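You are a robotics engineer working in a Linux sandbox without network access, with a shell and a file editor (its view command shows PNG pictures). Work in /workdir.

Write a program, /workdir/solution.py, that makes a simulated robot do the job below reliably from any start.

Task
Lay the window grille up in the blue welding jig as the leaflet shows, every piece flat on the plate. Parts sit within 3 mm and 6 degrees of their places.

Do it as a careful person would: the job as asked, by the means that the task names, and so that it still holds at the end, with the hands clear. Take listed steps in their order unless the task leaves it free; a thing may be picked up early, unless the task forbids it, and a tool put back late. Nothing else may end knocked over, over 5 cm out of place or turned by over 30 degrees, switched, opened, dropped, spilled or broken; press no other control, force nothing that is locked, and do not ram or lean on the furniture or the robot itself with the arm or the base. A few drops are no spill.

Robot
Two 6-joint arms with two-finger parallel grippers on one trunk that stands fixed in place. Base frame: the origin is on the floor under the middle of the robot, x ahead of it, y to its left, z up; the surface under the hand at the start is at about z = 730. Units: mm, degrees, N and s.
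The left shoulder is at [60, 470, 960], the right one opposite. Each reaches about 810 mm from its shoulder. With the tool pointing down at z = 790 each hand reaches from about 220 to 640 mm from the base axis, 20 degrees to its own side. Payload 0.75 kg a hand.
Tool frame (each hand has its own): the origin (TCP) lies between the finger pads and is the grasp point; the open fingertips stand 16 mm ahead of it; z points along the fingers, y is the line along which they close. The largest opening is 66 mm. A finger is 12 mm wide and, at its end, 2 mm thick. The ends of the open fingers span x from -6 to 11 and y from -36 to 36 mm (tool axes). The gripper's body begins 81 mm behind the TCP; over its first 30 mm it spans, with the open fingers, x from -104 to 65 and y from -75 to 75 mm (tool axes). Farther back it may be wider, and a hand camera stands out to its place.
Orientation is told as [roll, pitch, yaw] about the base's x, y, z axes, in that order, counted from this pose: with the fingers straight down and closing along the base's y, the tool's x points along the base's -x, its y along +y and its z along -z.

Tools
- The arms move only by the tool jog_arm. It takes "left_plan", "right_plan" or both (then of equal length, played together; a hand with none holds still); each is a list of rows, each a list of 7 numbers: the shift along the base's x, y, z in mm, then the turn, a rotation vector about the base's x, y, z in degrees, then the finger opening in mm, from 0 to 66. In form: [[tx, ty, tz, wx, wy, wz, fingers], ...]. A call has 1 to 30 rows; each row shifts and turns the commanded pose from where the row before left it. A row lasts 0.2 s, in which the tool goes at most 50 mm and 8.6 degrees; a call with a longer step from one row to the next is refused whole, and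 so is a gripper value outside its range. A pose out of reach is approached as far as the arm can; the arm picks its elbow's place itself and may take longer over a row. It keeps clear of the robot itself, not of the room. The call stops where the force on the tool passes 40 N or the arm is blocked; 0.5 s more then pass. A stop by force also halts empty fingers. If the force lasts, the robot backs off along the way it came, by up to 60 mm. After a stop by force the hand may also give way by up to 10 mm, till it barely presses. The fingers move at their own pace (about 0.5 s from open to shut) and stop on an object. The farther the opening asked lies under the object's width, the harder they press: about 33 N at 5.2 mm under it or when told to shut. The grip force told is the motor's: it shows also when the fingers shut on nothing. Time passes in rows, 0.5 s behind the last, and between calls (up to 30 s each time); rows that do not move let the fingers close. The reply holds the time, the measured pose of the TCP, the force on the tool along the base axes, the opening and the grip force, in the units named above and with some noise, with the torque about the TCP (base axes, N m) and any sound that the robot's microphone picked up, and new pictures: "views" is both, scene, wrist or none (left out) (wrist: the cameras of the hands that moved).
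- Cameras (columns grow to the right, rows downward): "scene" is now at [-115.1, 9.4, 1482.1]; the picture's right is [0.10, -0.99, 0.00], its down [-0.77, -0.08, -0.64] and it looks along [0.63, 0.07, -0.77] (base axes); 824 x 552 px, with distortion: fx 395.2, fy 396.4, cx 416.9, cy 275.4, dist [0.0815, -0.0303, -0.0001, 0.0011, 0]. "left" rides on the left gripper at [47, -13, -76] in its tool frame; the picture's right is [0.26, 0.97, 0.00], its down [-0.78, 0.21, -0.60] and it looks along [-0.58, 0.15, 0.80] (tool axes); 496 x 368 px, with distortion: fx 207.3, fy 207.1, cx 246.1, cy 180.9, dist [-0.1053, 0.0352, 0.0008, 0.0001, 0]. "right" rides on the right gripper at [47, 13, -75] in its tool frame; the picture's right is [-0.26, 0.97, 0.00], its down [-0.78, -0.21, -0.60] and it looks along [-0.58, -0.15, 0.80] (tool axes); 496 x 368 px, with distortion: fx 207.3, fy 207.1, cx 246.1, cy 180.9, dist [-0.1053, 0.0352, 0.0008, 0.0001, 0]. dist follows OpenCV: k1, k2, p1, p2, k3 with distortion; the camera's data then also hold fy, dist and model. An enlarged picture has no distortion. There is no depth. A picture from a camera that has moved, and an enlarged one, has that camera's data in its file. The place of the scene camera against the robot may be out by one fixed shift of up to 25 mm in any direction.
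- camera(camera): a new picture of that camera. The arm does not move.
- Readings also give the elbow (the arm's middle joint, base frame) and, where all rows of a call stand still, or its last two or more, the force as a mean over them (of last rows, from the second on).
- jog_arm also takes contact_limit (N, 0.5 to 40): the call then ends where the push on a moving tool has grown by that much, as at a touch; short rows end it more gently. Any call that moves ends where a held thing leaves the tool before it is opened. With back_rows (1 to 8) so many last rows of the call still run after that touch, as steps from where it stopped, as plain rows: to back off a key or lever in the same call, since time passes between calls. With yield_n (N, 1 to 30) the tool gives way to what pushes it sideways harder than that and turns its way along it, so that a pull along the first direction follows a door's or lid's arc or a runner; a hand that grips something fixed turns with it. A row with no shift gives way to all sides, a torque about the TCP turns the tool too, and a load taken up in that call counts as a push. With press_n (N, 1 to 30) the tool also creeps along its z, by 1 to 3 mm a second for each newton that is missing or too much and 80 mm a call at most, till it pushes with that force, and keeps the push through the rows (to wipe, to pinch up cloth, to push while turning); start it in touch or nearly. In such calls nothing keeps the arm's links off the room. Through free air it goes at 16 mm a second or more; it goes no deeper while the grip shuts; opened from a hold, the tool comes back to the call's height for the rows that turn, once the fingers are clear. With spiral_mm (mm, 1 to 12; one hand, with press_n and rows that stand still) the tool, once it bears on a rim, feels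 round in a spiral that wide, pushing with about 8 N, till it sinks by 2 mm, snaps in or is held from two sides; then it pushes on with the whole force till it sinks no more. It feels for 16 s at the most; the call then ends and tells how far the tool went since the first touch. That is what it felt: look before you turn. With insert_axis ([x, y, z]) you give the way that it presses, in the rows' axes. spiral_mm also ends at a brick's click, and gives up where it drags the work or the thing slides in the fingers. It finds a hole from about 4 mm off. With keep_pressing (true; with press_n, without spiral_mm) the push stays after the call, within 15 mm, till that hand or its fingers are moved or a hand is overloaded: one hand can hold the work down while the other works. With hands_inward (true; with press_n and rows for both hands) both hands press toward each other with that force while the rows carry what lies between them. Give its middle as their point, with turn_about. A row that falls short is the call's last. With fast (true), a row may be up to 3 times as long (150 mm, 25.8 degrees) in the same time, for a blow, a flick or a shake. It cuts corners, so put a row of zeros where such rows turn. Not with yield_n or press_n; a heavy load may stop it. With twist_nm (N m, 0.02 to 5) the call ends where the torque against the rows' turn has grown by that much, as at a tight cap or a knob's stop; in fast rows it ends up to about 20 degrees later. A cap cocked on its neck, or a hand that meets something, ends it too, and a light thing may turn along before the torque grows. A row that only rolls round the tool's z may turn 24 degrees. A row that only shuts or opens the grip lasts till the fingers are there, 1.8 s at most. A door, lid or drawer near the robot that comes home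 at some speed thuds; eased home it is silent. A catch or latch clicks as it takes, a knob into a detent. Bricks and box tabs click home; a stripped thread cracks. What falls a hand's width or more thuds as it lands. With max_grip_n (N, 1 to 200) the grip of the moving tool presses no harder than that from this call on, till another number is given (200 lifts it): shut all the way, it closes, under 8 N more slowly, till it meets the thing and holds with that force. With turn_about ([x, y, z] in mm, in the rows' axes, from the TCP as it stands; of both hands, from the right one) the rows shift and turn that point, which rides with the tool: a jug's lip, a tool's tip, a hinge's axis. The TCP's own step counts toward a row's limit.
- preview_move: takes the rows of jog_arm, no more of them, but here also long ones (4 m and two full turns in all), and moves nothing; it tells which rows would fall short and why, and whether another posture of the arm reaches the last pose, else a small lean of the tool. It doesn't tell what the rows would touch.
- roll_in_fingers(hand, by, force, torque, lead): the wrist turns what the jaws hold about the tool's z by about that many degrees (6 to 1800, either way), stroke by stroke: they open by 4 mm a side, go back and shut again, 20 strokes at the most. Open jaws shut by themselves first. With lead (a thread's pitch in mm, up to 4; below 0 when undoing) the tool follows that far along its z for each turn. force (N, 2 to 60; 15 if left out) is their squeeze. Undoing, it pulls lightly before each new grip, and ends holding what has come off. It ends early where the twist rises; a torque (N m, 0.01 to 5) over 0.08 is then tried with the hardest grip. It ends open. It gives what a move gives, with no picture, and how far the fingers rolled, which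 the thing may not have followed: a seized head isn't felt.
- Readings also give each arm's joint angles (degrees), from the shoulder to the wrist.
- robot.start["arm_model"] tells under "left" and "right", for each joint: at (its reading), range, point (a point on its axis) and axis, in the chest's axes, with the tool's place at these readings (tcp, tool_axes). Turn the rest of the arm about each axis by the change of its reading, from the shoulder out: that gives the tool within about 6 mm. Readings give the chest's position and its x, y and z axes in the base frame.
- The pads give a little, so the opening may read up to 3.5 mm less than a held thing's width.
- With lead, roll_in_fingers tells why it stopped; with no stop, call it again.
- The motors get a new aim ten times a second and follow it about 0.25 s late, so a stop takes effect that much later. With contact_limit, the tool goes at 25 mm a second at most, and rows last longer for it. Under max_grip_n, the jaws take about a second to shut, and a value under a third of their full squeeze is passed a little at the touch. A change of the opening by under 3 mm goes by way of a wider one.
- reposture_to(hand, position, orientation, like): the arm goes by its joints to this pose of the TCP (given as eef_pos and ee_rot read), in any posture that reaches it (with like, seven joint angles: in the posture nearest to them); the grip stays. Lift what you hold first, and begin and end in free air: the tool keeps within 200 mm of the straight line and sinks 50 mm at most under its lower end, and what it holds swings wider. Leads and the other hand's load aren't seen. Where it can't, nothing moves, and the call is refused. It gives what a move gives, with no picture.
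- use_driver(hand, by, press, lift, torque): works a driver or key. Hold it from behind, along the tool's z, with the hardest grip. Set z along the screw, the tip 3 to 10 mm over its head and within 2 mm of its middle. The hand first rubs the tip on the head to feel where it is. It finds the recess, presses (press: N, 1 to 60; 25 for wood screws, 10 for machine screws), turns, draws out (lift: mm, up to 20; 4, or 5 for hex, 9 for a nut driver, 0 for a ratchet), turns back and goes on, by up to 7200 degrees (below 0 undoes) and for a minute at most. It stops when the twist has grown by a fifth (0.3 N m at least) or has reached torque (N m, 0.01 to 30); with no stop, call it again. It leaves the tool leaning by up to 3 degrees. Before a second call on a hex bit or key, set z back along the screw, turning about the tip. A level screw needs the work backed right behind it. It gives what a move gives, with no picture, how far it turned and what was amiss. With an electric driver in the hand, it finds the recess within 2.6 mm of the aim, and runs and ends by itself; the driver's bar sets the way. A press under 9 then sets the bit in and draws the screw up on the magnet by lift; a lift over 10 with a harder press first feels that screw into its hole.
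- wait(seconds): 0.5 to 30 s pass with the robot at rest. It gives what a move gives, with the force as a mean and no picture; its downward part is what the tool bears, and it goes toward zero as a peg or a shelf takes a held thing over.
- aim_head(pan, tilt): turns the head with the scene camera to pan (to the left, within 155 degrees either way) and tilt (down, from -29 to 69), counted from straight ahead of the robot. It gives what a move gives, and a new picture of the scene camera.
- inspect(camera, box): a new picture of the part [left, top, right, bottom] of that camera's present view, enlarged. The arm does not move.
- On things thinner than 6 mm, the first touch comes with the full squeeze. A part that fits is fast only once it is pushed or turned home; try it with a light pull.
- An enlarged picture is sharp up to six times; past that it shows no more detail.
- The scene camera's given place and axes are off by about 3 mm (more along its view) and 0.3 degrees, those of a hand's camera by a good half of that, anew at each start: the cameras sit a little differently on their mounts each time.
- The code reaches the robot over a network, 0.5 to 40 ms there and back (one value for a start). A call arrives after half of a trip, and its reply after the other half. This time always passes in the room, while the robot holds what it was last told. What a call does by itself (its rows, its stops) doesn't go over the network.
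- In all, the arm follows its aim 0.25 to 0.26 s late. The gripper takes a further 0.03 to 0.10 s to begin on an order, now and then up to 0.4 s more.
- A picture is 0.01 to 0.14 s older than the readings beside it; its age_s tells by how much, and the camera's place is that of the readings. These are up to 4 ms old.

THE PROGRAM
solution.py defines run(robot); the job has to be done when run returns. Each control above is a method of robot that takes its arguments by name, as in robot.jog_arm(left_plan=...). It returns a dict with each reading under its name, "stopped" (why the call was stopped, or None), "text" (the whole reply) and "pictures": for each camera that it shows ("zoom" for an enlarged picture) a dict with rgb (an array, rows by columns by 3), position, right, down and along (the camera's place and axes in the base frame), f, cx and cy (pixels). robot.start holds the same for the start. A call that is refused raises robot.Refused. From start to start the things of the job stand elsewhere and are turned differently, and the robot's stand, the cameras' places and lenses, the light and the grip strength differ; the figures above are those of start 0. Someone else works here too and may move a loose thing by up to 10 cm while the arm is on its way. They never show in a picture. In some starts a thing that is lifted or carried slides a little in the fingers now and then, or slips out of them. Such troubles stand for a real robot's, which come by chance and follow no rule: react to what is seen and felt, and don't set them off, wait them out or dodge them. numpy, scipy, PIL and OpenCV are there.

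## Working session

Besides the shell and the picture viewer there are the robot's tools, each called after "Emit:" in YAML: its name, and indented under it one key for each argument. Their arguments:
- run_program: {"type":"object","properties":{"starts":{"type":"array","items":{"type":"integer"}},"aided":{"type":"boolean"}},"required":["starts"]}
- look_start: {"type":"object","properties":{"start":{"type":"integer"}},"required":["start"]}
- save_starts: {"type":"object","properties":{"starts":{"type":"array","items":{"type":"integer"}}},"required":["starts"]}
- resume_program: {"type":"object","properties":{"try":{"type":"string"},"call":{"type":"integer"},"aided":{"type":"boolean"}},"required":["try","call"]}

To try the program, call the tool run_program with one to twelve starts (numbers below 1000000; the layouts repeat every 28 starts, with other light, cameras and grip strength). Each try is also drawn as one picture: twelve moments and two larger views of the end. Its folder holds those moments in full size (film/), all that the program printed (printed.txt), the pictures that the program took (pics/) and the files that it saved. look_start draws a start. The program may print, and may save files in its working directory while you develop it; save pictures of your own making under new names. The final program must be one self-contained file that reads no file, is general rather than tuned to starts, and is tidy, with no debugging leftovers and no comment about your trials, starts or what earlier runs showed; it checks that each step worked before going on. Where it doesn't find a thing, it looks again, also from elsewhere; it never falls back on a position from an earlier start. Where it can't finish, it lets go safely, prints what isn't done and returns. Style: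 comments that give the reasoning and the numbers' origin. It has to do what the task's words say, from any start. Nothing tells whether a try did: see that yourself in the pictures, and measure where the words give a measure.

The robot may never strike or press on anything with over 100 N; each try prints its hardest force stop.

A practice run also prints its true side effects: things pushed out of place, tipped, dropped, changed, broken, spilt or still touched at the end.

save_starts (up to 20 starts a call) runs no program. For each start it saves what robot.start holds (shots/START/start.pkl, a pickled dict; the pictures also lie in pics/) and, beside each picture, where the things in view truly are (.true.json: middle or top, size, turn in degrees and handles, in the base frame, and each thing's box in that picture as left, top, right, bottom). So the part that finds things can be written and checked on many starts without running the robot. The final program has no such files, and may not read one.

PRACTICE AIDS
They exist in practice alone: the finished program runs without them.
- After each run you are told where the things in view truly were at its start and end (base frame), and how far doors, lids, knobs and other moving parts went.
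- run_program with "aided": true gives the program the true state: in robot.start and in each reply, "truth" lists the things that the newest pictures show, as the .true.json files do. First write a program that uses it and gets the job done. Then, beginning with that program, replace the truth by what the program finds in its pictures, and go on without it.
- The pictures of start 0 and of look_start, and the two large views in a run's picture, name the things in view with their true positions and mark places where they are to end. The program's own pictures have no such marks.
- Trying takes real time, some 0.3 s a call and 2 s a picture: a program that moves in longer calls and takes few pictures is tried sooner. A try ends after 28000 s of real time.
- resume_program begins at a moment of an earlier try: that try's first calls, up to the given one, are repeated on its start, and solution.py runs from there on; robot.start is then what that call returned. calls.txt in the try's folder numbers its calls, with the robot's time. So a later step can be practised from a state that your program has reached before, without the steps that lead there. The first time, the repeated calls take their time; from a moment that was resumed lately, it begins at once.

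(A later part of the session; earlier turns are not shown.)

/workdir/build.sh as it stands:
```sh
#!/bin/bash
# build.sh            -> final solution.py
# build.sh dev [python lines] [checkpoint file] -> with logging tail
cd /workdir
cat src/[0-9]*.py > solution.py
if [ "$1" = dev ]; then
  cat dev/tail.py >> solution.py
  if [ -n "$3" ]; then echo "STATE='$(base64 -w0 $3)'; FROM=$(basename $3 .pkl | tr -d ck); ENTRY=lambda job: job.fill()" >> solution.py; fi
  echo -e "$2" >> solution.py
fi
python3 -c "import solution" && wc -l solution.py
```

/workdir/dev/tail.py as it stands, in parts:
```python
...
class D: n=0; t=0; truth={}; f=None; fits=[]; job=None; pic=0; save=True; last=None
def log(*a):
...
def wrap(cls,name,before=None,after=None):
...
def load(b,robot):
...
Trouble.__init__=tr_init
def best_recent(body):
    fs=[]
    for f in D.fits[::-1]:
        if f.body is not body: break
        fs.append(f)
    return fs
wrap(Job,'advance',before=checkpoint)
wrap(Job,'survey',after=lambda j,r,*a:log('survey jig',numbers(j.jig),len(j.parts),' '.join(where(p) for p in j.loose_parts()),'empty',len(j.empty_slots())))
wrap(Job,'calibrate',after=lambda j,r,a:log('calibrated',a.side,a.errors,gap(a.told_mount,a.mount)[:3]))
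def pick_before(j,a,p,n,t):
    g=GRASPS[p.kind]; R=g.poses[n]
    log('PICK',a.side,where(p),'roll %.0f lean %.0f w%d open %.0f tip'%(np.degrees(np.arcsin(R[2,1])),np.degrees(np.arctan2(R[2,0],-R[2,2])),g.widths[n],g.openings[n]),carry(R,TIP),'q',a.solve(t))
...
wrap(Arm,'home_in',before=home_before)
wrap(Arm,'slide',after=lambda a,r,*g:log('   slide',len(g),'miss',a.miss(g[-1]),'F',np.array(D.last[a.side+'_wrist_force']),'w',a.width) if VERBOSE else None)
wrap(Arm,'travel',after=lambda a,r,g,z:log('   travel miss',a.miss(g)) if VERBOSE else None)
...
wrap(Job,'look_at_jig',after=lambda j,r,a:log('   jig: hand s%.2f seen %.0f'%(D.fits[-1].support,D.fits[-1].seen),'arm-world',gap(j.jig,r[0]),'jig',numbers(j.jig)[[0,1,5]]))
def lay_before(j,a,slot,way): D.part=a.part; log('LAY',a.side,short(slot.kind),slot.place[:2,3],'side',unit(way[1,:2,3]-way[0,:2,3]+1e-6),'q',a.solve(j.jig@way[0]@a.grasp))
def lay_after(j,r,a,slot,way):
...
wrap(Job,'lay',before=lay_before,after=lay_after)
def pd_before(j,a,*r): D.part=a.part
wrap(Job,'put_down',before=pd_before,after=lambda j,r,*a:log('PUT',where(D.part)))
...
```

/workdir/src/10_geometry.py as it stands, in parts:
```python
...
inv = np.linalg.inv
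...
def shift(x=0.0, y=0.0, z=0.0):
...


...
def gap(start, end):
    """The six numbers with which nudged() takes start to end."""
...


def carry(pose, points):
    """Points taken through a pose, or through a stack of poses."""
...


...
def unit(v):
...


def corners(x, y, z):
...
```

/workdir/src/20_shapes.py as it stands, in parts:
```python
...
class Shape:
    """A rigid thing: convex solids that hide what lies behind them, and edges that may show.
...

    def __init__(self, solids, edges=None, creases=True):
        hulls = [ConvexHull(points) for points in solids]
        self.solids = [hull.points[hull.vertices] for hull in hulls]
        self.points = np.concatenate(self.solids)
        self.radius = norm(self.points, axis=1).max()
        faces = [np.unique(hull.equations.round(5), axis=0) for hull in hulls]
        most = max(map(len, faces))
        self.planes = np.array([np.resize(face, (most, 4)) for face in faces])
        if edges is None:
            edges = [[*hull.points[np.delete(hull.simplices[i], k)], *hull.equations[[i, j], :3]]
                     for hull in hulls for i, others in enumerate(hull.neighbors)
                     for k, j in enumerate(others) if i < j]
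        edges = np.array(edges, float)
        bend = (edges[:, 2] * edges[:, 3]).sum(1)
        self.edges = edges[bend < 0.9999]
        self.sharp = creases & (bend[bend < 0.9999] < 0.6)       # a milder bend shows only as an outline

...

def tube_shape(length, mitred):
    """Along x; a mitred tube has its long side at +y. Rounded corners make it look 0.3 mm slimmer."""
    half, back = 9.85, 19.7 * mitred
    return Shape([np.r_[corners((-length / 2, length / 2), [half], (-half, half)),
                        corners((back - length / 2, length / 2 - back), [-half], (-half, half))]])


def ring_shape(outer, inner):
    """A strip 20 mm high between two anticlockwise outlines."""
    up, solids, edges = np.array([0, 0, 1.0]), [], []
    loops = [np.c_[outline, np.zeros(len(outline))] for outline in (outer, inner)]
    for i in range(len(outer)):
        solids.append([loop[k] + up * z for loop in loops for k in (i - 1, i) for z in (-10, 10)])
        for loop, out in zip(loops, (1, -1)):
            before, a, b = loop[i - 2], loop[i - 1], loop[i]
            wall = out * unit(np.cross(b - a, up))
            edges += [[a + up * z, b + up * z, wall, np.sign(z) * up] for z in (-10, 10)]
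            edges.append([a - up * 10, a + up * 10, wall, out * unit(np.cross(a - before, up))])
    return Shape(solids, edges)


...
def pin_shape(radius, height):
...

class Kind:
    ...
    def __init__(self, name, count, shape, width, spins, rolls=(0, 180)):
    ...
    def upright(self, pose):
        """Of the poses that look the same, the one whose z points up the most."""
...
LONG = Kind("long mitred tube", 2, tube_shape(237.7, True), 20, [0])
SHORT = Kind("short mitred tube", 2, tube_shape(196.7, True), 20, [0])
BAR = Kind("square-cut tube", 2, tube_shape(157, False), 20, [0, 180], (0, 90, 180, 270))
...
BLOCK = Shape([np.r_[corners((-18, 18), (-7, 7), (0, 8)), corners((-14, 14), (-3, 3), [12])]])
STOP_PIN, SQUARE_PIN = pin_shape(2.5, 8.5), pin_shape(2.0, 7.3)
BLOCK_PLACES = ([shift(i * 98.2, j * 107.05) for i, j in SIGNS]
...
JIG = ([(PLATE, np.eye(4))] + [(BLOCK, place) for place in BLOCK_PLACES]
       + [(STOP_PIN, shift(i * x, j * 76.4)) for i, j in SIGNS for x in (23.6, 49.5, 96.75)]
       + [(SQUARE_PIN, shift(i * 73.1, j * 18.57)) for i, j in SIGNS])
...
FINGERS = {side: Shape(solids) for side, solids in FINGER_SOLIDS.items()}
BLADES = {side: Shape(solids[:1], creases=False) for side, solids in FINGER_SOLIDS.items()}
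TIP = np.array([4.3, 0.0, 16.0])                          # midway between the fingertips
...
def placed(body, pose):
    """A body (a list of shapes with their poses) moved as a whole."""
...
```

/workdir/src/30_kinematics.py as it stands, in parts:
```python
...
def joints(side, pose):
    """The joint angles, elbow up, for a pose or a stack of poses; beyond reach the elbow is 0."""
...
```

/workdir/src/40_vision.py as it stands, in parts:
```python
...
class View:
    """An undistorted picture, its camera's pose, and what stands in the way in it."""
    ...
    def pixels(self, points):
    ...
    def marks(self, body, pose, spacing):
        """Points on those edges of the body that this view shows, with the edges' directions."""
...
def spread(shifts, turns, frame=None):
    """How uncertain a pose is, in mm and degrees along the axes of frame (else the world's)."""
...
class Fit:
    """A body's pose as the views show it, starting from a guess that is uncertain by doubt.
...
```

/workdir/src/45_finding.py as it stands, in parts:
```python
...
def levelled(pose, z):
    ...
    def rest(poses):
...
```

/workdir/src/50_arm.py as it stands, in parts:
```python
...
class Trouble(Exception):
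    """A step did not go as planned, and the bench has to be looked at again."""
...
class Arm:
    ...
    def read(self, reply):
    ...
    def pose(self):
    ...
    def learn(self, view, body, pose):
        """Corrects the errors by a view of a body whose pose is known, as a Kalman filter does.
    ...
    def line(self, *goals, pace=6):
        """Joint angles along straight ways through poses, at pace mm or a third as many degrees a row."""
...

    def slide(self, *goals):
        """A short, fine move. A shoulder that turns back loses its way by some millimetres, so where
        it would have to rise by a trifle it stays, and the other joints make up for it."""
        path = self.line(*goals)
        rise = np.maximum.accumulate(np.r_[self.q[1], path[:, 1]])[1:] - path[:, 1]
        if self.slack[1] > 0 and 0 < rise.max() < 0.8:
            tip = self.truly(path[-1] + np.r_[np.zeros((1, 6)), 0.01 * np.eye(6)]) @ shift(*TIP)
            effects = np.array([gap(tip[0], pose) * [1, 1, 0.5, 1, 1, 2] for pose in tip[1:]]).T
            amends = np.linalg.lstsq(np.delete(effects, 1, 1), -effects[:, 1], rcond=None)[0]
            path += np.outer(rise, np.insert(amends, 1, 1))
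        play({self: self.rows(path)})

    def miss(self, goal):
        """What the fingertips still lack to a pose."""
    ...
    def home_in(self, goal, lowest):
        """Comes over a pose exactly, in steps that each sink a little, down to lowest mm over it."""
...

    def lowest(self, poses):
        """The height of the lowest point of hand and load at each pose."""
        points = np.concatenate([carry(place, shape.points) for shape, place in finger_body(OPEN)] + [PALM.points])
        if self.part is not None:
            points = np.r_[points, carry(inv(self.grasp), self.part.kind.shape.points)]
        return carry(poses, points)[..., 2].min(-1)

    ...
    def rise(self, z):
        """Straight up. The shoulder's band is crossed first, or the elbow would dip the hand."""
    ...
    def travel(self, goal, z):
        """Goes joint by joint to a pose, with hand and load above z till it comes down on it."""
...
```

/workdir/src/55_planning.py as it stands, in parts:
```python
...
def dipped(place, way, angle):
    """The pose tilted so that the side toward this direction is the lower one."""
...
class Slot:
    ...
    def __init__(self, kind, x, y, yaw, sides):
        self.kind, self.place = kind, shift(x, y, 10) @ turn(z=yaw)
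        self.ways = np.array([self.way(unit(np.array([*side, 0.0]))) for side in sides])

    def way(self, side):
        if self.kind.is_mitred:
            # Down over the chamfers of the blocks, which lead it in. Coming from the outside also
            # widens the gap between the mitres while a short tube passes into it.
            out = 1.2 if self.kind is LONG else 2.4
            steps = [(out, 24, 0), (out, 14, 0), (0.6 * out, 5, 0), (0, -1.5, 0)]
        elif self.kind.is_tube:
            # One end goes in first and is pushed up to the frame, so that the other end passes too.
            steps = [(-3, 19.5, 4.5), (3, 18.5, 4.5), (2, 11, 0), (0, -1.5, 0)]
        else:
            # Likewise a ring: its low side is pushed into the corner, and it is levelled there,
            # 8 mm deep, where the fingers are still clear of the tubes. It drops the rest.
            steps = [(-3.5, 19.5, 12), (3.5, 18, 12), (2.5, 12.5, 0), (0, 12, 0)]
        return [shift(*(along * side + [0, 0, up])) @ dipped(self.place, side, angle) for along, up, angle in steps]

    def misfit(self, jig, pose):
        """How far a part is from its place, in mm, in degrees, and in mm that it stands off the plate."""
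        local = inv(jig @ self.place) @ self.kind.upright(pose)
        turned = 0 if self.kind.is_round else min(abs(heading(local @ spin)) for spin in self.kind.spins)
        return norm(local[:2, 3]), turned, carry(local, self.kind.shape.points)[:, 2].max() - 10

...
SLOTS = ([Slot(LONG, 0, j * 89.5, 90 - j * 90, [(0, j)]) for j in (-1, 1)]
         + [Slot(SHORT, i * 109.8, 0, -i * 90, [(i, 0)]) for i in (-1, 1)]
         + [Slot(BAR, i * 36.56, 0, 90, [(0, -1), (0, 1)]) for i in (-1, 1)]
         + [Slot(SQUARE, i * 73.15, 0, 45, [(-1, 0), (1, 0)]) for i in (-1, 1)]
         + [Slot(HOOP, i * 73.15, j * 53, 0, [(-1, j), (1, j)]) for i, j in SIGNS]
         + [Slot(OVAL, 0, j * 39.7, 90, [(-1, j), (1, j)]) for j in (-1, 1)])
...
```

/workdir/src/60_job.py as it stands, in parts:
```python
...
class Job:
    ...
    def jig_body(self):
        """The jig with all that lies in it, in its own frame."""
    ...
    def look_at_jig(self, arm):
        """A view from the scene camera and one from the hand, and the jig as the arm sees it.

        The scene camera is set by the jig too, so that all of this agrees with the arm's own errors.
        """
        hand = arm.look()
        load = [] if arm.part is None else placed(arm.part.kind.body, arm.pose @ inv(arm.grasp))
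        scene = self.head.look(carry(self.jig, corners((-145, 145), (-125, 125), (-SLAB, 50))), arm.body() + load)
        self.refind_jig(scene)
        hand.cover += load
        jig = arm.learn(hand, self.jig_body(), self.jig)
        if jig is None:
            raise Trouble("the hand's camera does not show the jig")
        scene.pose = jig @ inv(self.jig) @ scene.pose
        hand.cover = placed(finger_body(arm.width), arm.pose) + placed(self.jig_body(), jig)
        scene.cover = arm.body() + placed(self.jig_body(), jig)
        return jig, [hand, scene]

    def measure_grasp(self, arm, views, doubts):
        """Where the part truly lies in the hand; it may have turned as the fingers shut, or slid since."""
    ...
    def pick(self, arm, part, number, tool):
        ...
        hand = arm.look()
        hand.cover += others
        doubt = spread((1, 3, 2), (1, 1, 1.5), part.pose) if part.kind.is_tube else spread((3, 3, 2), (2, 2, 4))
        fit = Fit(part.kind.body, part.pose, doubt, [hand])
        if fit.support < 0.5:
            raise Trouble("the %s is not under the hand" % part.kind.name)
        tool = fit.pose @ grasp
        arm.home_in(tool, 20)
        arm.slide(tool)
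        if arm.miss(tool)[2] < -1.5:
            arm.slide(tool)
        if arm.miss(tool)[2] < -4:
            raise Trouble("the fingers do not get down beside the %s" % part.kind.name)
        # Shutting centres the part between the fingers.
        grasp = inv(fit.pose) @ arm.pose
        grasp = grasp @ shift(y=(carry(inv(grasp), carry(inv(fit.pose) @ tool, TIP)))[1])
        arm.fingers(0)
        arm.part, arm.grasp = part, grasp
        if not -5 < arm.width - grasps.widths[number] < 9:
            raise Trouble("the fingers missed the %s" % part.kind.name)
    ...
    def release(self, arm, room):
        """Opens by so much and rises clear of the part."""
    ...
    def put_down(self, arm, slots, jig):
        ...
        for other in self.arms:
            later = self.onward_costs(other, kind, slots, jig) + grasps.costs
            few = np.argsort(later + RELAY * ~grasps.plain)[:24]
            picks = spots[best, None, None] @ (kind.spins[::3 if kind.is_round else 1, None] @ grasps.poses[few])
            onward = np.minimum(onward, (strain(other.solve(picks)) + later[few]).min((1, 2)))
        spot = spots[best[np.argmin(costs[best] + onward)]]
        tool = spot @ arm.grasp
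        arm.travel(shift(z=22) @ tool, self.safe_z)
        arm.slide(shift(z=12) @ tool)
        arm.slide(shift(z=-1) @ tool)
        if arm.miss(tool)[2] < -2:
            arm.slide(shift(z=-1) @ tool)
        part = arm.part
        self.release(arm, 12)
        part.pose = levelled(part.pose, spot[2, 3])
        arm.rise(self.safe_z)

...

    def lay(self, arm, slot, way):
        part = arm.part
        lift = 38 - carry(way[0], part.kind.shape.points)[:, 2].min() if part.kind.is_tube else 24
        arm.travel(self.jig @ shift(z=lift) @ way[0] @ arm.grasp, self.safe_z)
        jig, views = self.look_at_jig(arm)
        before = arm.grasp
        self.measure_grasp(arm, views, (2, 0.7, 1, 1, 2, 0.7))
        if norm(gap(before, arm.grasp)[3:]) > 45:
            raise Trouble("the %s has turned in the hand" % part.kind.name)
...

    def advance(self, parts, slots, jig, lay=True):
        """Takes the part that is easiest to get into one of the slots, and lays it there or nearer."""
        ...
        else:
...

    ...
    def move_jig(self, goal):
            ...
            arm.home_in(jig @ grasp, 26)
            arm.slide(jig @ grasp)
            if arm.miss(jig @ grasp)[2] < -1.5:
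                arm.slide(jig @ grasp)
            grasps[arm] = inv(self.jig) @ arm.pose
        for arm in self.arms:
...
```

```bash
cd /workdir; python3 - <<'EOF'
import re
p='src/60_job.py'; s=open(p).read()
a=s.index('    def lay(self, arm, slot, way):'); b=s.index('    def advance(self')
s=s[:a]+'''    def in_hand(self, arm):
        """Looks anew. Gives the jig as the arm sees it, and the held part's pose in the jig's frame."""
        jig, views = self.look_at_jig(arm)
        self.measure_grasp(arm, views, (2, 0.7, 1, 1, 2, 0.7))
        return jig, inv(jig) @ arm.part.pose

    def lead_in(self, arm, slot, way):
        """Leads the held part along its way and tells whether it has got in between its neighbours."""
        kind = slot.kind
        lift = 38 - carry(way[0], kind.shape.points)[:, 2].min() if kind.is_tube else 22
        arm.travel(self.jig @ shift(z=lift) @ way[0] @ arm.grasp, self.safe_z)
        jig, _ = self.in_hand(arm)
        tools = jig @ way @ arm.grasp
        arm.home_in(tools[0], lift - 13)
        arm.sink(tools[0])
        arm.slide(*tools[1:], pace=3)
        for _ in range(4):
            jig, local = self.in_hand(arm)
            off = gap(way[-1], local)
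            if slot.misfit(np.eye(4), local)[2] > slot.depth:
                return False
            # Nothing in the jig sets a long tube lengthwise, so it is drawn along till it is right.
            if kind is not LONG or abs(off[0]) < 1:
                break
            arm.slide(shift(*jig[:3, 0] * -off[0]) @ arm.pose)
        return True

    def lay(self, arm, slot, way):
        part = arm.part
        for _ in range(3):
            if self.lead_in(arm, slot, way):
                break
        else:
            raise Trouble("the %s does not go into its place" % part.kind.name)
        self.release(arm, 12 if part.kind.is_tube else 7)
        arm.rise(self.jig[2, 3] + 42)
        self.parts.remove(part)
        try:
            jig, views = self.look_at_jig(arm)
        finally:
            self.parts.append(part)
        place = jig @ levelled(way[-1], 10)
        fits = [Fit(part.kind.body, place, spread((1, 1, 0.2), (0.2, 0.2, 1.5)), views),
                Fit(part.kind.body, shift(z=5) @ place, spread((3, 3, 5), 3 if part.kind.is_tube else 6), views)]
        fit = fits[1] if fits[1].support > fits[0].support + 0.06 else fits[0]
        part.pose = part.kind.upright(self.jig @ inv(jig) @ fit.pose)
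        if fit.support < 0.5:
            raise Trouble("the %s does not show in the jig" % part.kind.name)

'''+s[b:]
s=s.replace('''        jig = arm.learn(hand, self.jig_body(), self.jig)
        if jig is None:
            raise Trouble("the hand's camera does not show the jig")
        scene.pose''','''        jig = arm.learn(hand, self.jig_body(), self.jig)
        jig = self.jig if jig is None else jig
        scene.pose''')
s=s.replace('''        arm.slide(tool)
        if arm.miss(tool)[2] < -1.5:
            arm.slide(tool)
        if arm.miss(tool)[2] < -4:''','''        arm.sink(tool)
        if arm.miss(tool)[2] < -4:''')
s=s.replace('''            arm.slide(jig @ grasp)
            if arm.miss(jig @ grasp)[2] < -1.5:
                arm.slide(jig @ grasp)
''','''            arm.sink(jig @ grasp)
''')
s=s.replace('''        arm.slide(shift(z=12) @ tool)
        arm.slide(shift(z=-1) @ tool)
        if arm.miss(tool)[2] < -2:
            arm.slide(shift(z=-1) @ tool)
''','''        arm.sink(tool)
''')
open(p,'w').write(s)

p='src/50_arm.py'; s=open(p).read()
s=s.replace('''    def slide(self, *goals):''','''    def slide(self, *goals, pace=6):''').replace("path = self.line(*goals)\n        rise","path = self.line(*goals, pace=pace)\n        rise")
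s=s.replace('''    def lowest(self, poses):''','''    def sink(self, goal):
        """Comes down on a pose. A long move ends some millimetres astray, so a short one follows it."""
        if self.miss(goal)[2] < -8:
            self.slide(shift(z=5) @ goal)
        self.slide(goal, pace=3)

    def lowest(self, poses):''')
open(p,'w').write(s)

p='src/55_planning.py'; s=open(p).read()
a=s.index('        self.ways = np.array([self.way'); b=s.index('    def misfit(')
s=s[:a]+'''        self.ways = np.array([self.way(unit(np.array([*side, 0.0]))) for side in sides])
        # A part that stands no farther off the plate is past the pins' tops or the tubes' round edges.
        self.depth = 5.5 if kind.is_tube else 17

    def way(self, side):
        if self.kind is LONG:
            # Down over the chamfers of the blocks, which lead it in.
            steps = [(1.2, 20, 0), (1.2, 14, 0), (0.8, 7, 0), (0, 1, 0)]
        elif self.kind is SHORT:
            # Outside its place the gap between the mitres is wider. It dips into the gap there, just
            # over the blocks, and as it comes in the mitres centre it.
            steps = [(5, 24, 0), (5, 15, 0), (1, 13.5, 0), (0, 1, 0)]
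        elif self.kind is BAR:
            # One end goes in first and is pushed up to the frame, so that the other end passes too.
            steps = [(-3, 19.5, 4.5), (3, 18.5, 4.5), (2, 11, 0), (0, 1, 0)]
        else:
            # Likewise a ring: its low side is pushed into the corner, and it is levelled there,
            # 8 mm deep, where the fingers are still clear of the tubes. It drops the rest.
            steps = [(-3.5, 19.5, 12), (3.5, 18, 12), (2.5, 12.5, 0), (0, 12, 0)]
        return [shift(*(along * side + [0, 0, up])) @ dipped(self.place, side, angle) for along, up, angle in steps]

'''+s[b:]
open(p,'w').write(s)

p='dev/tail.py'; s=open(p).read()
s=s.replace('''def best_recent(body):
    fs=[]
    for f in D.fits[::-1]:
        if f.body is not body: break
        fs.append(f)
    return fs''','''def best_recent(body):
    fs=[]
    for f in D.fits[::-1]:
        if f.body is not body or f.views is not D.fits[-1].views: break
        fs.append(f)
    return fs
_play=play
def play(plans):
    _play(plans)
    with open('lag.txt','a') as f:
        for a in plans: print(D.n,sys._getframe(1).f_code.co_name,a.side,0 if a.part is None else 1,*np.round(np.r_[a.q,joints(a.side,a.command)-a.q,a.slack,D.last[a.side+'_wrist_force']],2),file=f)''')
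s=s.replace("after=lambda a,r,*g:log('   slide'","after=lambda a,r,*g,**k:log('   slide'")
s=s.replace("'side',unit(way[1,:2,3]-way[0,:2,3]+1e-6)","'side',unit(way[2,:2,3]-way[3,:2,3])")
s=s.replace("def pd_before","wrap(Job,'in_hand',after=lambda j,r,a:log('   in hand: off',gap(D.way[-1],r[1]),'top %.1f'%(carry(r[1],a.part.kind.shape.points)[:,2].max()-20)))\nwrap(Job,'lead_in',before=lambda j,a,s,w:setattr(D,'way',w),after=lambda j,r,*a:log('LEAD',r))\ndef pd_before")
open(p,'w').write(s)
EOF
./build.sh dev "" runs/015_start0/ck171.pkl
```

```text
1836 solution.py
```

Emit:
resume_program:
  try: "015_start0"
  call: 171

```text
start 0: the program ran to its end; ended at 360 s after 36 calls; force stops 0; side effects: none; picture: runs/016_start0/film.png
truly, at the start (base frame, mm): welding jig middle [578.0, 10.0, 754.0], turned -90.0 degrees; long mitred tube middle [713.0, 346.0, 752.0], turned -98.0 degrees; long mitred tube middle [469.0, 375.0, 752.0], turned 89.0 degrees; short mitred tube middle [562.0, 340.0, 752.0], turned -91.0 degrees; short mitred tube middle [374.0, 232.0, 752.0], turned 61.0 degrees; square-cut tube middle [620.0, 307.0, 752.0], turned -90.0 degrees; square-cut tube middle [663.0, 359.0, 752.0], turned -89.0 degrees; round hoop middle [410.0, -357.0, 752.0], turned -23.0 degrees; round hoop middle [657.0, -373.0, 752.0], turned 86.0 degrees; round hoop middle [496.0, -428.0, 749.0], turned -14.0 degrees; round hoop middle [619.0, -453.0, 740.0], turned -22.0 degrees; brass square middle [381.0, 8.0, 752.0], turned -133.0 degrees; brass square middle [597.0, -243.0, 752.0], turned 115.0 degrees; brass oval middle [320.0, -95.0, 740.0], turned -29.0 degrees; brass oval middle [512.0, -181.0, 752.0], turned 86.0 degrees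; white job board middle [563.0, 10.0, 736.0], turned -90.0 degrees
truly, at the end (base frame, mm): welding jig middle [430.0, 10.0, 754.0], turned -90.0 degrees; long mitred tube middle [519.0, 10.0, 764.0], turned -90.0 degrees; long mitred tube middle [341.0, 11.0, 764.0], turned 90.0 degrees; short mitred tube middle [562.0, 340.0, 752.0], turned -91.0 degrees; short mitred tube middle [504.0, 300.0, 752.0], turned 89.0 degrees; square-cut tube middle [620.0, 307.0, 752.0], turned -90.0 degrees; square-cut tube middle [663.0, 359.0, 752.0], turned -89.0 degrees; round hoop middle [410.0, -357.0, 752.0], turned -23.0 degrees; round hoop middle [657.0, -373.0, 752.0], turned 86.0 degrees; round hoop middle [496.0, -428.0, 749.0], turned -14.0 degrees; round hoop middle [619.0, -453.0, 740.0], turned -22.0 degrees; brass square middle [285.0, 226.0, 740.0], turned 178.0 degrees; brass square middle [597.0, -243.0, 752.0], turned 115.0 degrees; brass oval middle [410.0, -217.0, 752.0], turned -30.0 degrees; brass oval middle [512.0, -181.0, 752.0], turned 86.0 degrees; cloth middle [402.0, -561.0, 741.0], its own corners [[429.0, -601.0, 731.0], [463.0, -502.0, 731.0], [326.0, -480.0, 731.0], [337.0, -621.0, 733.0]], 54% lying open
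                                                                                                                                                                                                                                                ~~~~~~~~^^
  File "solution.py", line 1711, in fill
    self.advance([part for part in self.loose_parts() if part.kind is slots[0].kind], slots, self.jig)
    ~~~~~~~~~~~~^^^^^^^^^^^^^^^^^^^^^^^^^^^^^^^^^^^^^^^^^^^^^^^^^^^^^^^^^^^^^^^^^^^^^^^^^^^^^^^^^^^^^^
  File "solution.py", line 1759, in g
    r=f(s,*a,**k)
  File "solution.py", line 1616, in advance
    self.pick(arm, part, number, tool)
    ~~~~~~~~~^^^^^^^^^^^^^^^^^^^^^^^^^
  File "solution.py", line 1759, in g
    r=f(s,*a,**k)
  File "solution.py", line 1473, in pick
    raise Trouble("the %s is not where it was" % part.kind.name)
<run_path>.Trouble: the short mitred tube is not where it was

calls 207 time 360 real 39
```

```bash
cd /workdir; cut -c1-170 runs/016_start0/dev.txt; python3 -c "
import cv2,numpy as np,glob
f=sorted(glob.glob('runs/016_start0/f*.jpg'))[-1]; print(f)
cv2.imwrite('/tmp/a.jpg',cv2.imread(f))"
```

```text
[171 0s] checkpoint
[171 0s] PICK left LONG(504,291,768 y-75 t0) roll 0 lean 25 w20 open 35 tip [ 0.0  0.0 -3.0] q [ -9.4  48.3  89.3 -41.6  37.4 -85.3]
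[172 317s]    travel miss [-0.0 -2.9  7.3 -0.5 -0.2 -0.6]
[174 317s]    fit before grasp s [ 95] seen 468 d [-2.6 -0.7  2.3 -0.9  1.8  0.0] sd [ 0.3  1.0  0.6  0.6  0.3  0.1] #0
[175 318s]    slide 1 miss [-0.3 -3.0  1.6  0.1  0.1 -0.1] F [-8.2  0.7  2.7] w 34.3
[176 318s]    slide 1 miss [ 0.3  0.7  0.6 -0.2 -0.1  0.3] F [-9.2  1.9  1.4] w 34.3
[177 319s]    slide 1 miss [ 1.7  1.2  1.3 -0.0 -0.6  0.3] F [-7.7 -0.3  2.8] w 34.3
[178 320s]    slide 1 miss [-2.3 -1.1  0.1  0.2 -0.2 -0.5] F [-4.1  0.1  1.5] w 34.3
[179 321s]    slide 1 miss [ 0.4 -0.8  1.5  0.2 -0.4 -0.0] F [ 3.6  0.1  1.6] w 34.3
[180 322s]    slide 1 miss [ 0.1  0.5 -1.7  0.1 -0.0  0.3] F [ 1.1  0.7  4.4] w 34.3
[181 323s]    slide 1 miss [ 1.5  0.0  1.2 -0.1 -0.5  0.1] F [-3.2  1.0  2.8] w 34.3
[182 325s]    fingers 0 -> 19.3 grip 32.3
[184 326s]    fit grasp s [ 91] seen 358 d [-0.2  0.0 -1.7 -2.1  1.9  0.9] sd [ 0.4  1.4  0.5  0.7  0.4  0.1] #1
[184 326s]    tip in part [-0.4  0.3 -2.5] roll -2.0 lean 23.2
[184 326s] LAY left LONG [  0.0 -89.5] side [ 0.0 -1.0] q [ -38.4   74.0   28.8  -22.0   61.8 -121.3]
[186 333s]    travel miss [ 1.1 -1.0 15.2 -0.6 -0.4 -0.5]
[188 333s]    jig: hand s0.76 seen 122 arm-world [-0.6 -0.3  0.3 -0.0  0.0 -0.1] jig [428.1  -0.2  89.8]
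[188 333s]    fit grasp s [ 82  65] seen 882 d [ 0.7  1.7 -0.1  1.7 -0.4 -1.1] sd [ 0.1  0.2  0.1  0.1  0.3  0.1] #2
[188 333s]    tip in part [ 1.3 -0.4 -2.3] roll -1.6 lean 25.0
[188 333s]    in hand: off [ 1.1 -0.6 21.2 -0.1 -2.2 -0.5] top 26.6
[189 334s]    slide 1 miss [-2.0 -4.5  3.2 -0.4 -0.0  0.1] F [ 12.9 -11.0  -6.1] w 19.3
[190 335s]    slide 1 miss [ 0.9  0.5 -0.8  0.0 -0.2  0.2] F [-0.7  0.4 -5.2] w 19.3
[191 336s]    slide 1 miss [ 0.8  0.5  0.2 -0.1  0.0 -0.0] F [ 17.9 -14.2  -5.3] w 19.3
[192 337s]    slide 1 miss [ 0.0  0.1 -1.8  0.0  0.0 -0.1] F [-10.5   7.7  -2.5] w 19.3
[193 338s]    slide 1 miss [-1.4 -0.0 -0.6  0.1  0.2 -0.2] F [-9.5  6.2  1.4] w 19.3
[194 341s]    slide 3 miss [ 0.0 -0.3  0.5 -0.0  0.2  0.1] F [-2.3  3.0  2.7] w 19.3
[196 341s]    jig: hand s0.81 seen 105 arm-world [-0.8 -0.4  0.6 -0.0  0.0  0.0] jig [428.0  -0.2  89.8]
[196 341s]    fit grasp s [ 80  79] seen 515 d [-0.3  0.2 -0.6 -0.4  1.8 -0.2] sd [ 0.1  0.2  0.1  0.1  0.5  0.1] #3
[196 341s]    tip in part [ 1.5 -0.0 -1.8] roll -3.4 lean 24.6
[196 341s]    in hand: off [-1.6  1.1 -1.4  1.7  0.4 -0.3] top 0.5
[197 342s]    slide 1 miss [-1.2 -2.6  0.5 -0.1 -0.5 -0.0] F [-13.1  11.0   2.9] w 19.3
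[199 342s]    jig: hand s0.74 seen 105 arm-world [-0.8 -0.2  0.4 -0.0  0.0  0.0] jig [428.0  -0.2  89.8]
[199 342s]    fit grasp s [ 81  80] seen 518 d [-0.1  0.2  0.0  0.1  0.8 -0.0] sd [ 0.1  0.2  0.1  0.1  0.5  0.1] #4
[199 342s]    tip in part [ 1.7  0.1 -1.8] roll -4.2 lean 24.7
[199 342s]    in hand: off [ 0.1  1.2 -1.5  3.0  0.3 -0.3] top 0.3
[199 342s] LEAD True
[200 344s]    fingers 33.3 -> 33.4 grip 0.1
[203 346s]    jig: hand s0.40 seen 240 arm-world [-0.6 -0.3  1.3 -0.0 -0.0  0.1] jig [428.0  -0.2  89.8]
[203 346s]    fit laid s [ 94  61] seen 725 d [-0.5 -0.1 -0.1  0.4  0.2 -0.1] sd [ 0.1  0.2  0.1  0.1  0.2  0.1] #5
[203 346s]    fit laid s [ 84  95] seen 695 d [-0.3  0.1 -6.6 -0.3 -0.9 -0.2] sd [ 0.1  0.2  0.1  0.1  0.5  0.1] #6
[203 346s] RESULT LONG ok [ 0.3  0.2 -0.9] [ 0.1  0.3 -1.6]
[203 346s] checkpoint
[203 346s] PICK left SHORT(415,324,768 y90 t0) roll 0 lean 5 w20 open 35 tip [ 0.0  0.0 -3.0] q [-23.3  40.6  99.4   4.9  41.5  59.6]
[206 360s]    travel miss [ 1.0  0.1  6.3  0.0  0.0  0.1]
[207 360s] TROUBLE the short mitred tube is not where it was
[207 360s]    fit last s [ 6] seen 512 d [ 0.3 -5.6 -0.0  0.0  0.0  0.7] sd [ 0.3  0.7  0.3  0.3  0.3  0.3] #7
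runs/016_start0/f007.jpg
```

View /tmp/a.jpg

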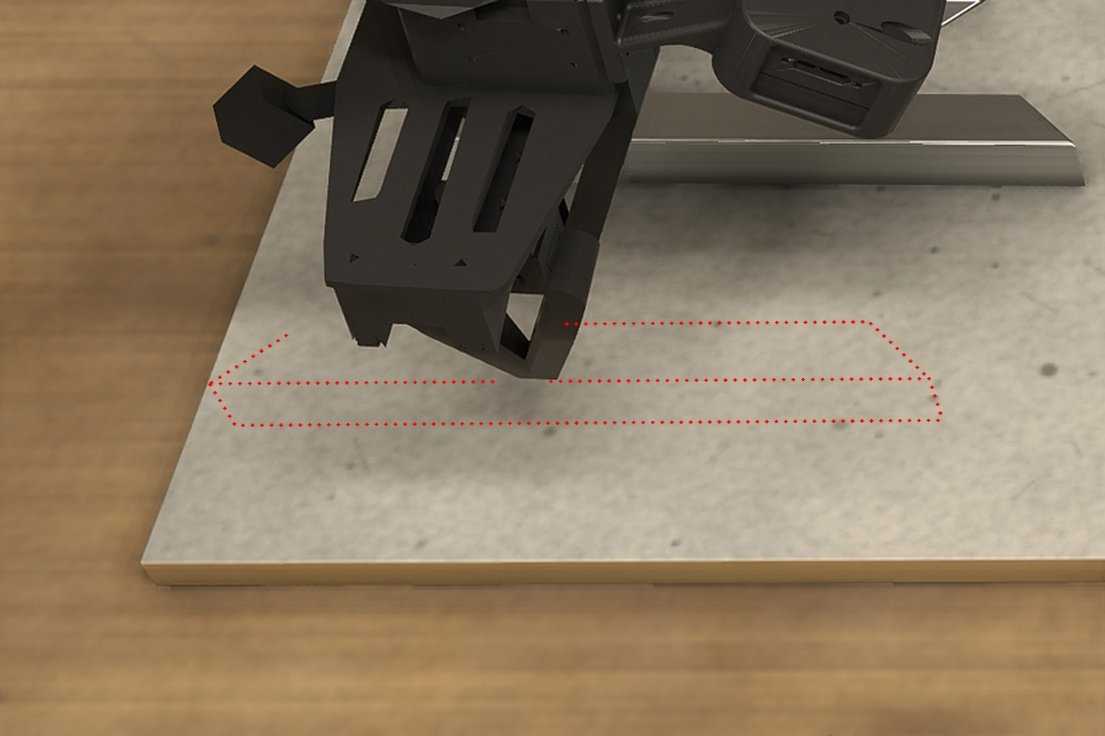

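```bash
cd /workdir; cat dev/go.sh; cat dev/dbg.py | head -60; cat > dev/u1.py <<'EOF'
import sys,pickle
d=pickle.load(open(sys.argv[1],'rb'))
views=[View(v,v['pose']) for v in d[:-3]]
guess=d[-3]
# draw nominal tube and jig in scene + hand
jig=guess@inv(SLOTS[0].place)
ims=[]
for v,boxes in ((views[1],[(190,80,400,220),(620,80,824,220)]),(views[0],[(200,0,410,140),(150,200,360,340)])):
    for b in boxes:
        k=4
        im=cv2.resize(v.rgb[b[1]:b[3],b[0]:b[2],::-1],None,fx=k,fy=k,interpolation=cv2.INTER_CUBIC)
        body=JIG+[(LONG.shape,SLOTS[0].place)]
        p,t=v.marks(body,jig,2.0)
        for u in (v.pixels(carry(jig,p))+.5-b[:2])*k-.5: cv2.circle(im,(int(u[0]*8),int(u[1]*8)),12,(0,255,0),-1,cv2.LINE_AA,3)
        ims.append(cv2.resize(im,(840,560)))
cv2.imwrite('/tmp/a.jpg',np.vstack([np.hstack(ims[:2]),np.hstack(ims[2:])]))
EOF
dev/go.sh dev/u1.py runs/016_start0/f005.pkl
```

```text
#!/bin/bash
# usage: go.sh test.py args : runs a test with all src modules loaded
t=$1; shift; cat /workdir/src/[0-9]*.py /workdir/dev/dbg.py $t > /tmp/_go_$$.py; PYTHONPATH=$PYTHONPATH:/workdir/dev python3 /tmp/_go_$$.py "$@"; rm /tmp/_go_$$.py
import json,pickle,time,sys,glob,os
from scipy.optimize import least_squares
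np.set_printoptions(suppress=True,precision=2,linewidth=200,floatmode='fixed',sign=' ')
def overlay(view,items,scale=1,im=None):
    if im is None: im=cv2.resize(view.rgb[:,:,::-1],None,fx=scale,fy=scale,interpolation=cv2.INTER_CUBIC)
    for body,pose,col in items:
        p,t=view.marks(body,pose,2.0)
        if len(p)==0: continue
        for u in (view.pixels(carry(pose,p))+.5)*scale-.5: cv2.circle(im,(int(round(u[0]*8)),int(round(u[1]*8))),6,col,-1,cv2.LINE_AA,3)
    return im
def truth(s):
    return json.load(open(f'/workdir/shots/{s%28}/pics/000_scene.true.json'))['things']
class Fake: pass
def fake_world(s):
    rb=Fake(); rb.start=pickle.load(open(f'/workdir/shots/{s}/start.pkl','rb'))
    arms=[Arm(rb,sd) for sd in('left','right')]
    tr=truth(s); T=lambda t:shift(*t['centre'])@turn(z=t['yaw'])
    jig=T([t for t in tr if t['name']=='welding jig'][0])
    b=[t for t in tr if t['name']=='white job board']; board=shift(563,b[0]['centre'][1] if b else 10,742)@turn(z=90)
    parts=[Part(k,T(t)) for t in tr for k in KINDS if k.name==t['name']]
    return arms,jig,board,parts
```

View /tmp/a.jpg

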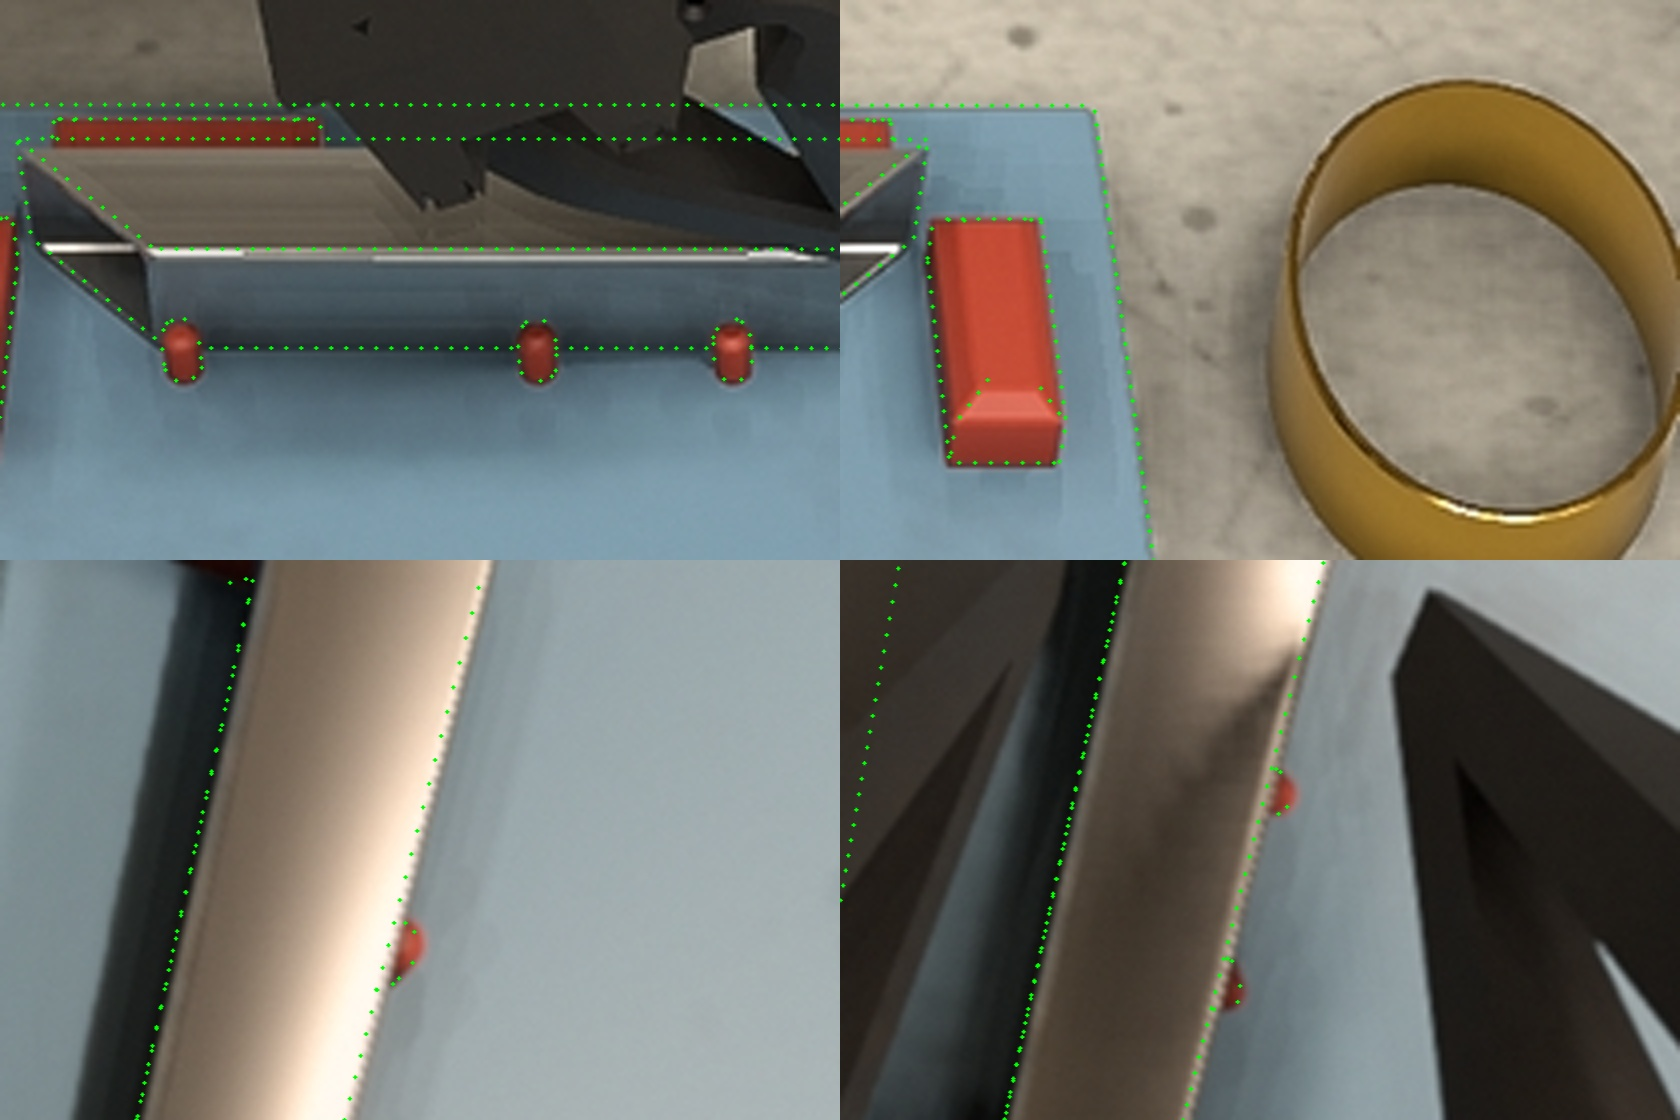

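```bash
cd /workdir; python3 - <<'EOF'
p='src/20_shapes.py'; s=open(p).read()
s=s.replace("def __init__(self, solids, edges=None, creases=True):","def __init__(self, solids, edges=None, crease=50):")
s=s.replace("self.sharp = creases & (bend[bend < 0.9999] < 0.6)       # a milder bend shows only as an outline","self.sharp = bend[bend < 0.9999] < np.cos(np.radians(crease))       # a milder bend shows only as an outline")
s=s.replace("creases=False","crease=180")
a=s.index('def tube_shape'); b=s.index('def ring_shape')
s=s[:a]+'''def tube_shape(length, mitred, c=1.2):
    """Along x; a mitred tube has its long side at +y. Its round edges look like chamfers of 1.2 mm."""
    section = np.r_[corners([0], (-10, 10), (c - 10, 10 - c)), corners([0], (c - 10, 10 - c), (-10, 10))]
    reach = np.outer(length / 2 - mitred * (10 - section[:, 1]), [1, 0, 0])
    return Shape([np.r_[section - reach, section + reach]], crease=40)


'''+s[b:]
s=s.replace("pin_shape(2.5, 8.5)","pin_shape(2.5, 8.2)")
open(p,'w').write(s)
EOF
cat > dev/u2.py <<'EOF'
for f,slot in (('runs/016_start0/f005.pkl',0),('runs/015_start0/f011.pkl',1),('runs/015_start0/f018.pkl',0)):
    d=pickle.load(open(f,'rb'))
    views=[View(v,v['pose']) for v in d[:-3]]
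    guess=d[-3]; jig=guess@inv(SLOTS[slot].place)
    for v in views: v.cover=placed(JIG,jig)
    for c in (0.6,0.9,1.2,1.6):
      for L in (237.7,239):
        body=[(tube_shape(L,True,c),np.eye(4))]
        fit=Fit(body,guess,spread((2,2,2),(1,1,1.5)),views)
        print(f[5:8],c,L,np.array(fit.supports),gap(SLOTS[slot].place,inv(jig)@fit.pose))
EOF
dev/go.sh dev/u2.py
```

```text
016 0.6 237.7 [ 0.73  0.65] [ 0.16  0.53 -0.96  1.01  0.37 -0.37]
016 0.6 239 [ 0.73  0.74] [ 0.84  0.53 -0.95  1.09  0.35 -0.37]
016 0.9 237.7 [ 0.59  0.70] [-0.05  0.65 -0.53  0.08  0.06 -0.09]
016 0.9 239 [ 0.58  0.77] [ 0.48  0.55 -0.64  0.11  0.21 -0.23]
016 1.2 237.7 [ 0.72  0.69] [ 0.14  0.65 -0.43 -0.19  0.02 -0.03]
016 1.2 239 [ 0.72  0.71] [-0.18  0.65 -0.42 -0.20  0.02 -0.03]
016 1.6 237.7 [ 0.77  0.56] [-0.14  0.64 -0.13 -0.56  0.05 -0.04]
016 1.6 239 [ 0.76  0.63] [ 0.20  0.64 -0.12 -0.58  0.05 -0.04]
015 0.6 237.7 [ 0.63  0.76] [-0.21 -0.39 -1.02  3.01 -0.35  0.18]
015 0.6 239 [ 0.66  0.72] [-0.30 -0.60 -1.29  1.03 -0.44  0.19]
015 0.9 237.7 [ 0.63  0.77] [-0.29 -0.44 -0.63  1.95 -0.36  0.15]
015 0.9 239 [ 0.62  0.73] [-0.32 -0.46 -0.70  2.01 -0.35  0.15]
015 1.2 237.7 [ 0.59  0.79] [-0.25 -0.49 -0.53  1.47 -0.22  0.04]
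015 1.2 239 [ 0.55  0.71] [-0.30 -0.51 -0.61  1.59 -0.24  0.06]
015 1.6 237.7 [ 0.62  0.67] [-0.39 -0.65 -0.56  1.92 -0.17 -0.07]
015 1.6 239 [ 0.64  0.58] [-0.24 -0.65 -0.55  1.68 -0.24 -0.01]
015 0.6 237.7 [ 0.73  0.64] [-4.37  0.40 -0.95  1.28  0.21  0.01]
015 0.6 239 [ 0.73  0.69] [-3.68  0.43 -0.93  1.38  0.16  0.04]
015 0.9 237.7 [ 0.59  0.66] [-4.30  0.26 -0.83  0.38  0.25 -0.02]
015 0.9 239 [ 0.61  0.76] [-3.86  0.17 -0.90  0.31  0.35 -0.12]
015 1.2 237.7 [ 0.71  0.63] [-0.67  0.34 -0.50 -0.26 -0.01  0.22]
015 1.2 239 [ 0.71  0.73] [-3.78  0.33 -0.49 -0.28 -0.02  0.23]
015 1.6 237.7 [ 0.77  0.57] [-2.98  0.34 -0.24 -0.54  0.04  0.21]
015 1.6 239 [ 0.77  0.65] [-3.72  0.34 -0.26 -0.55  0.04  0.21]
```

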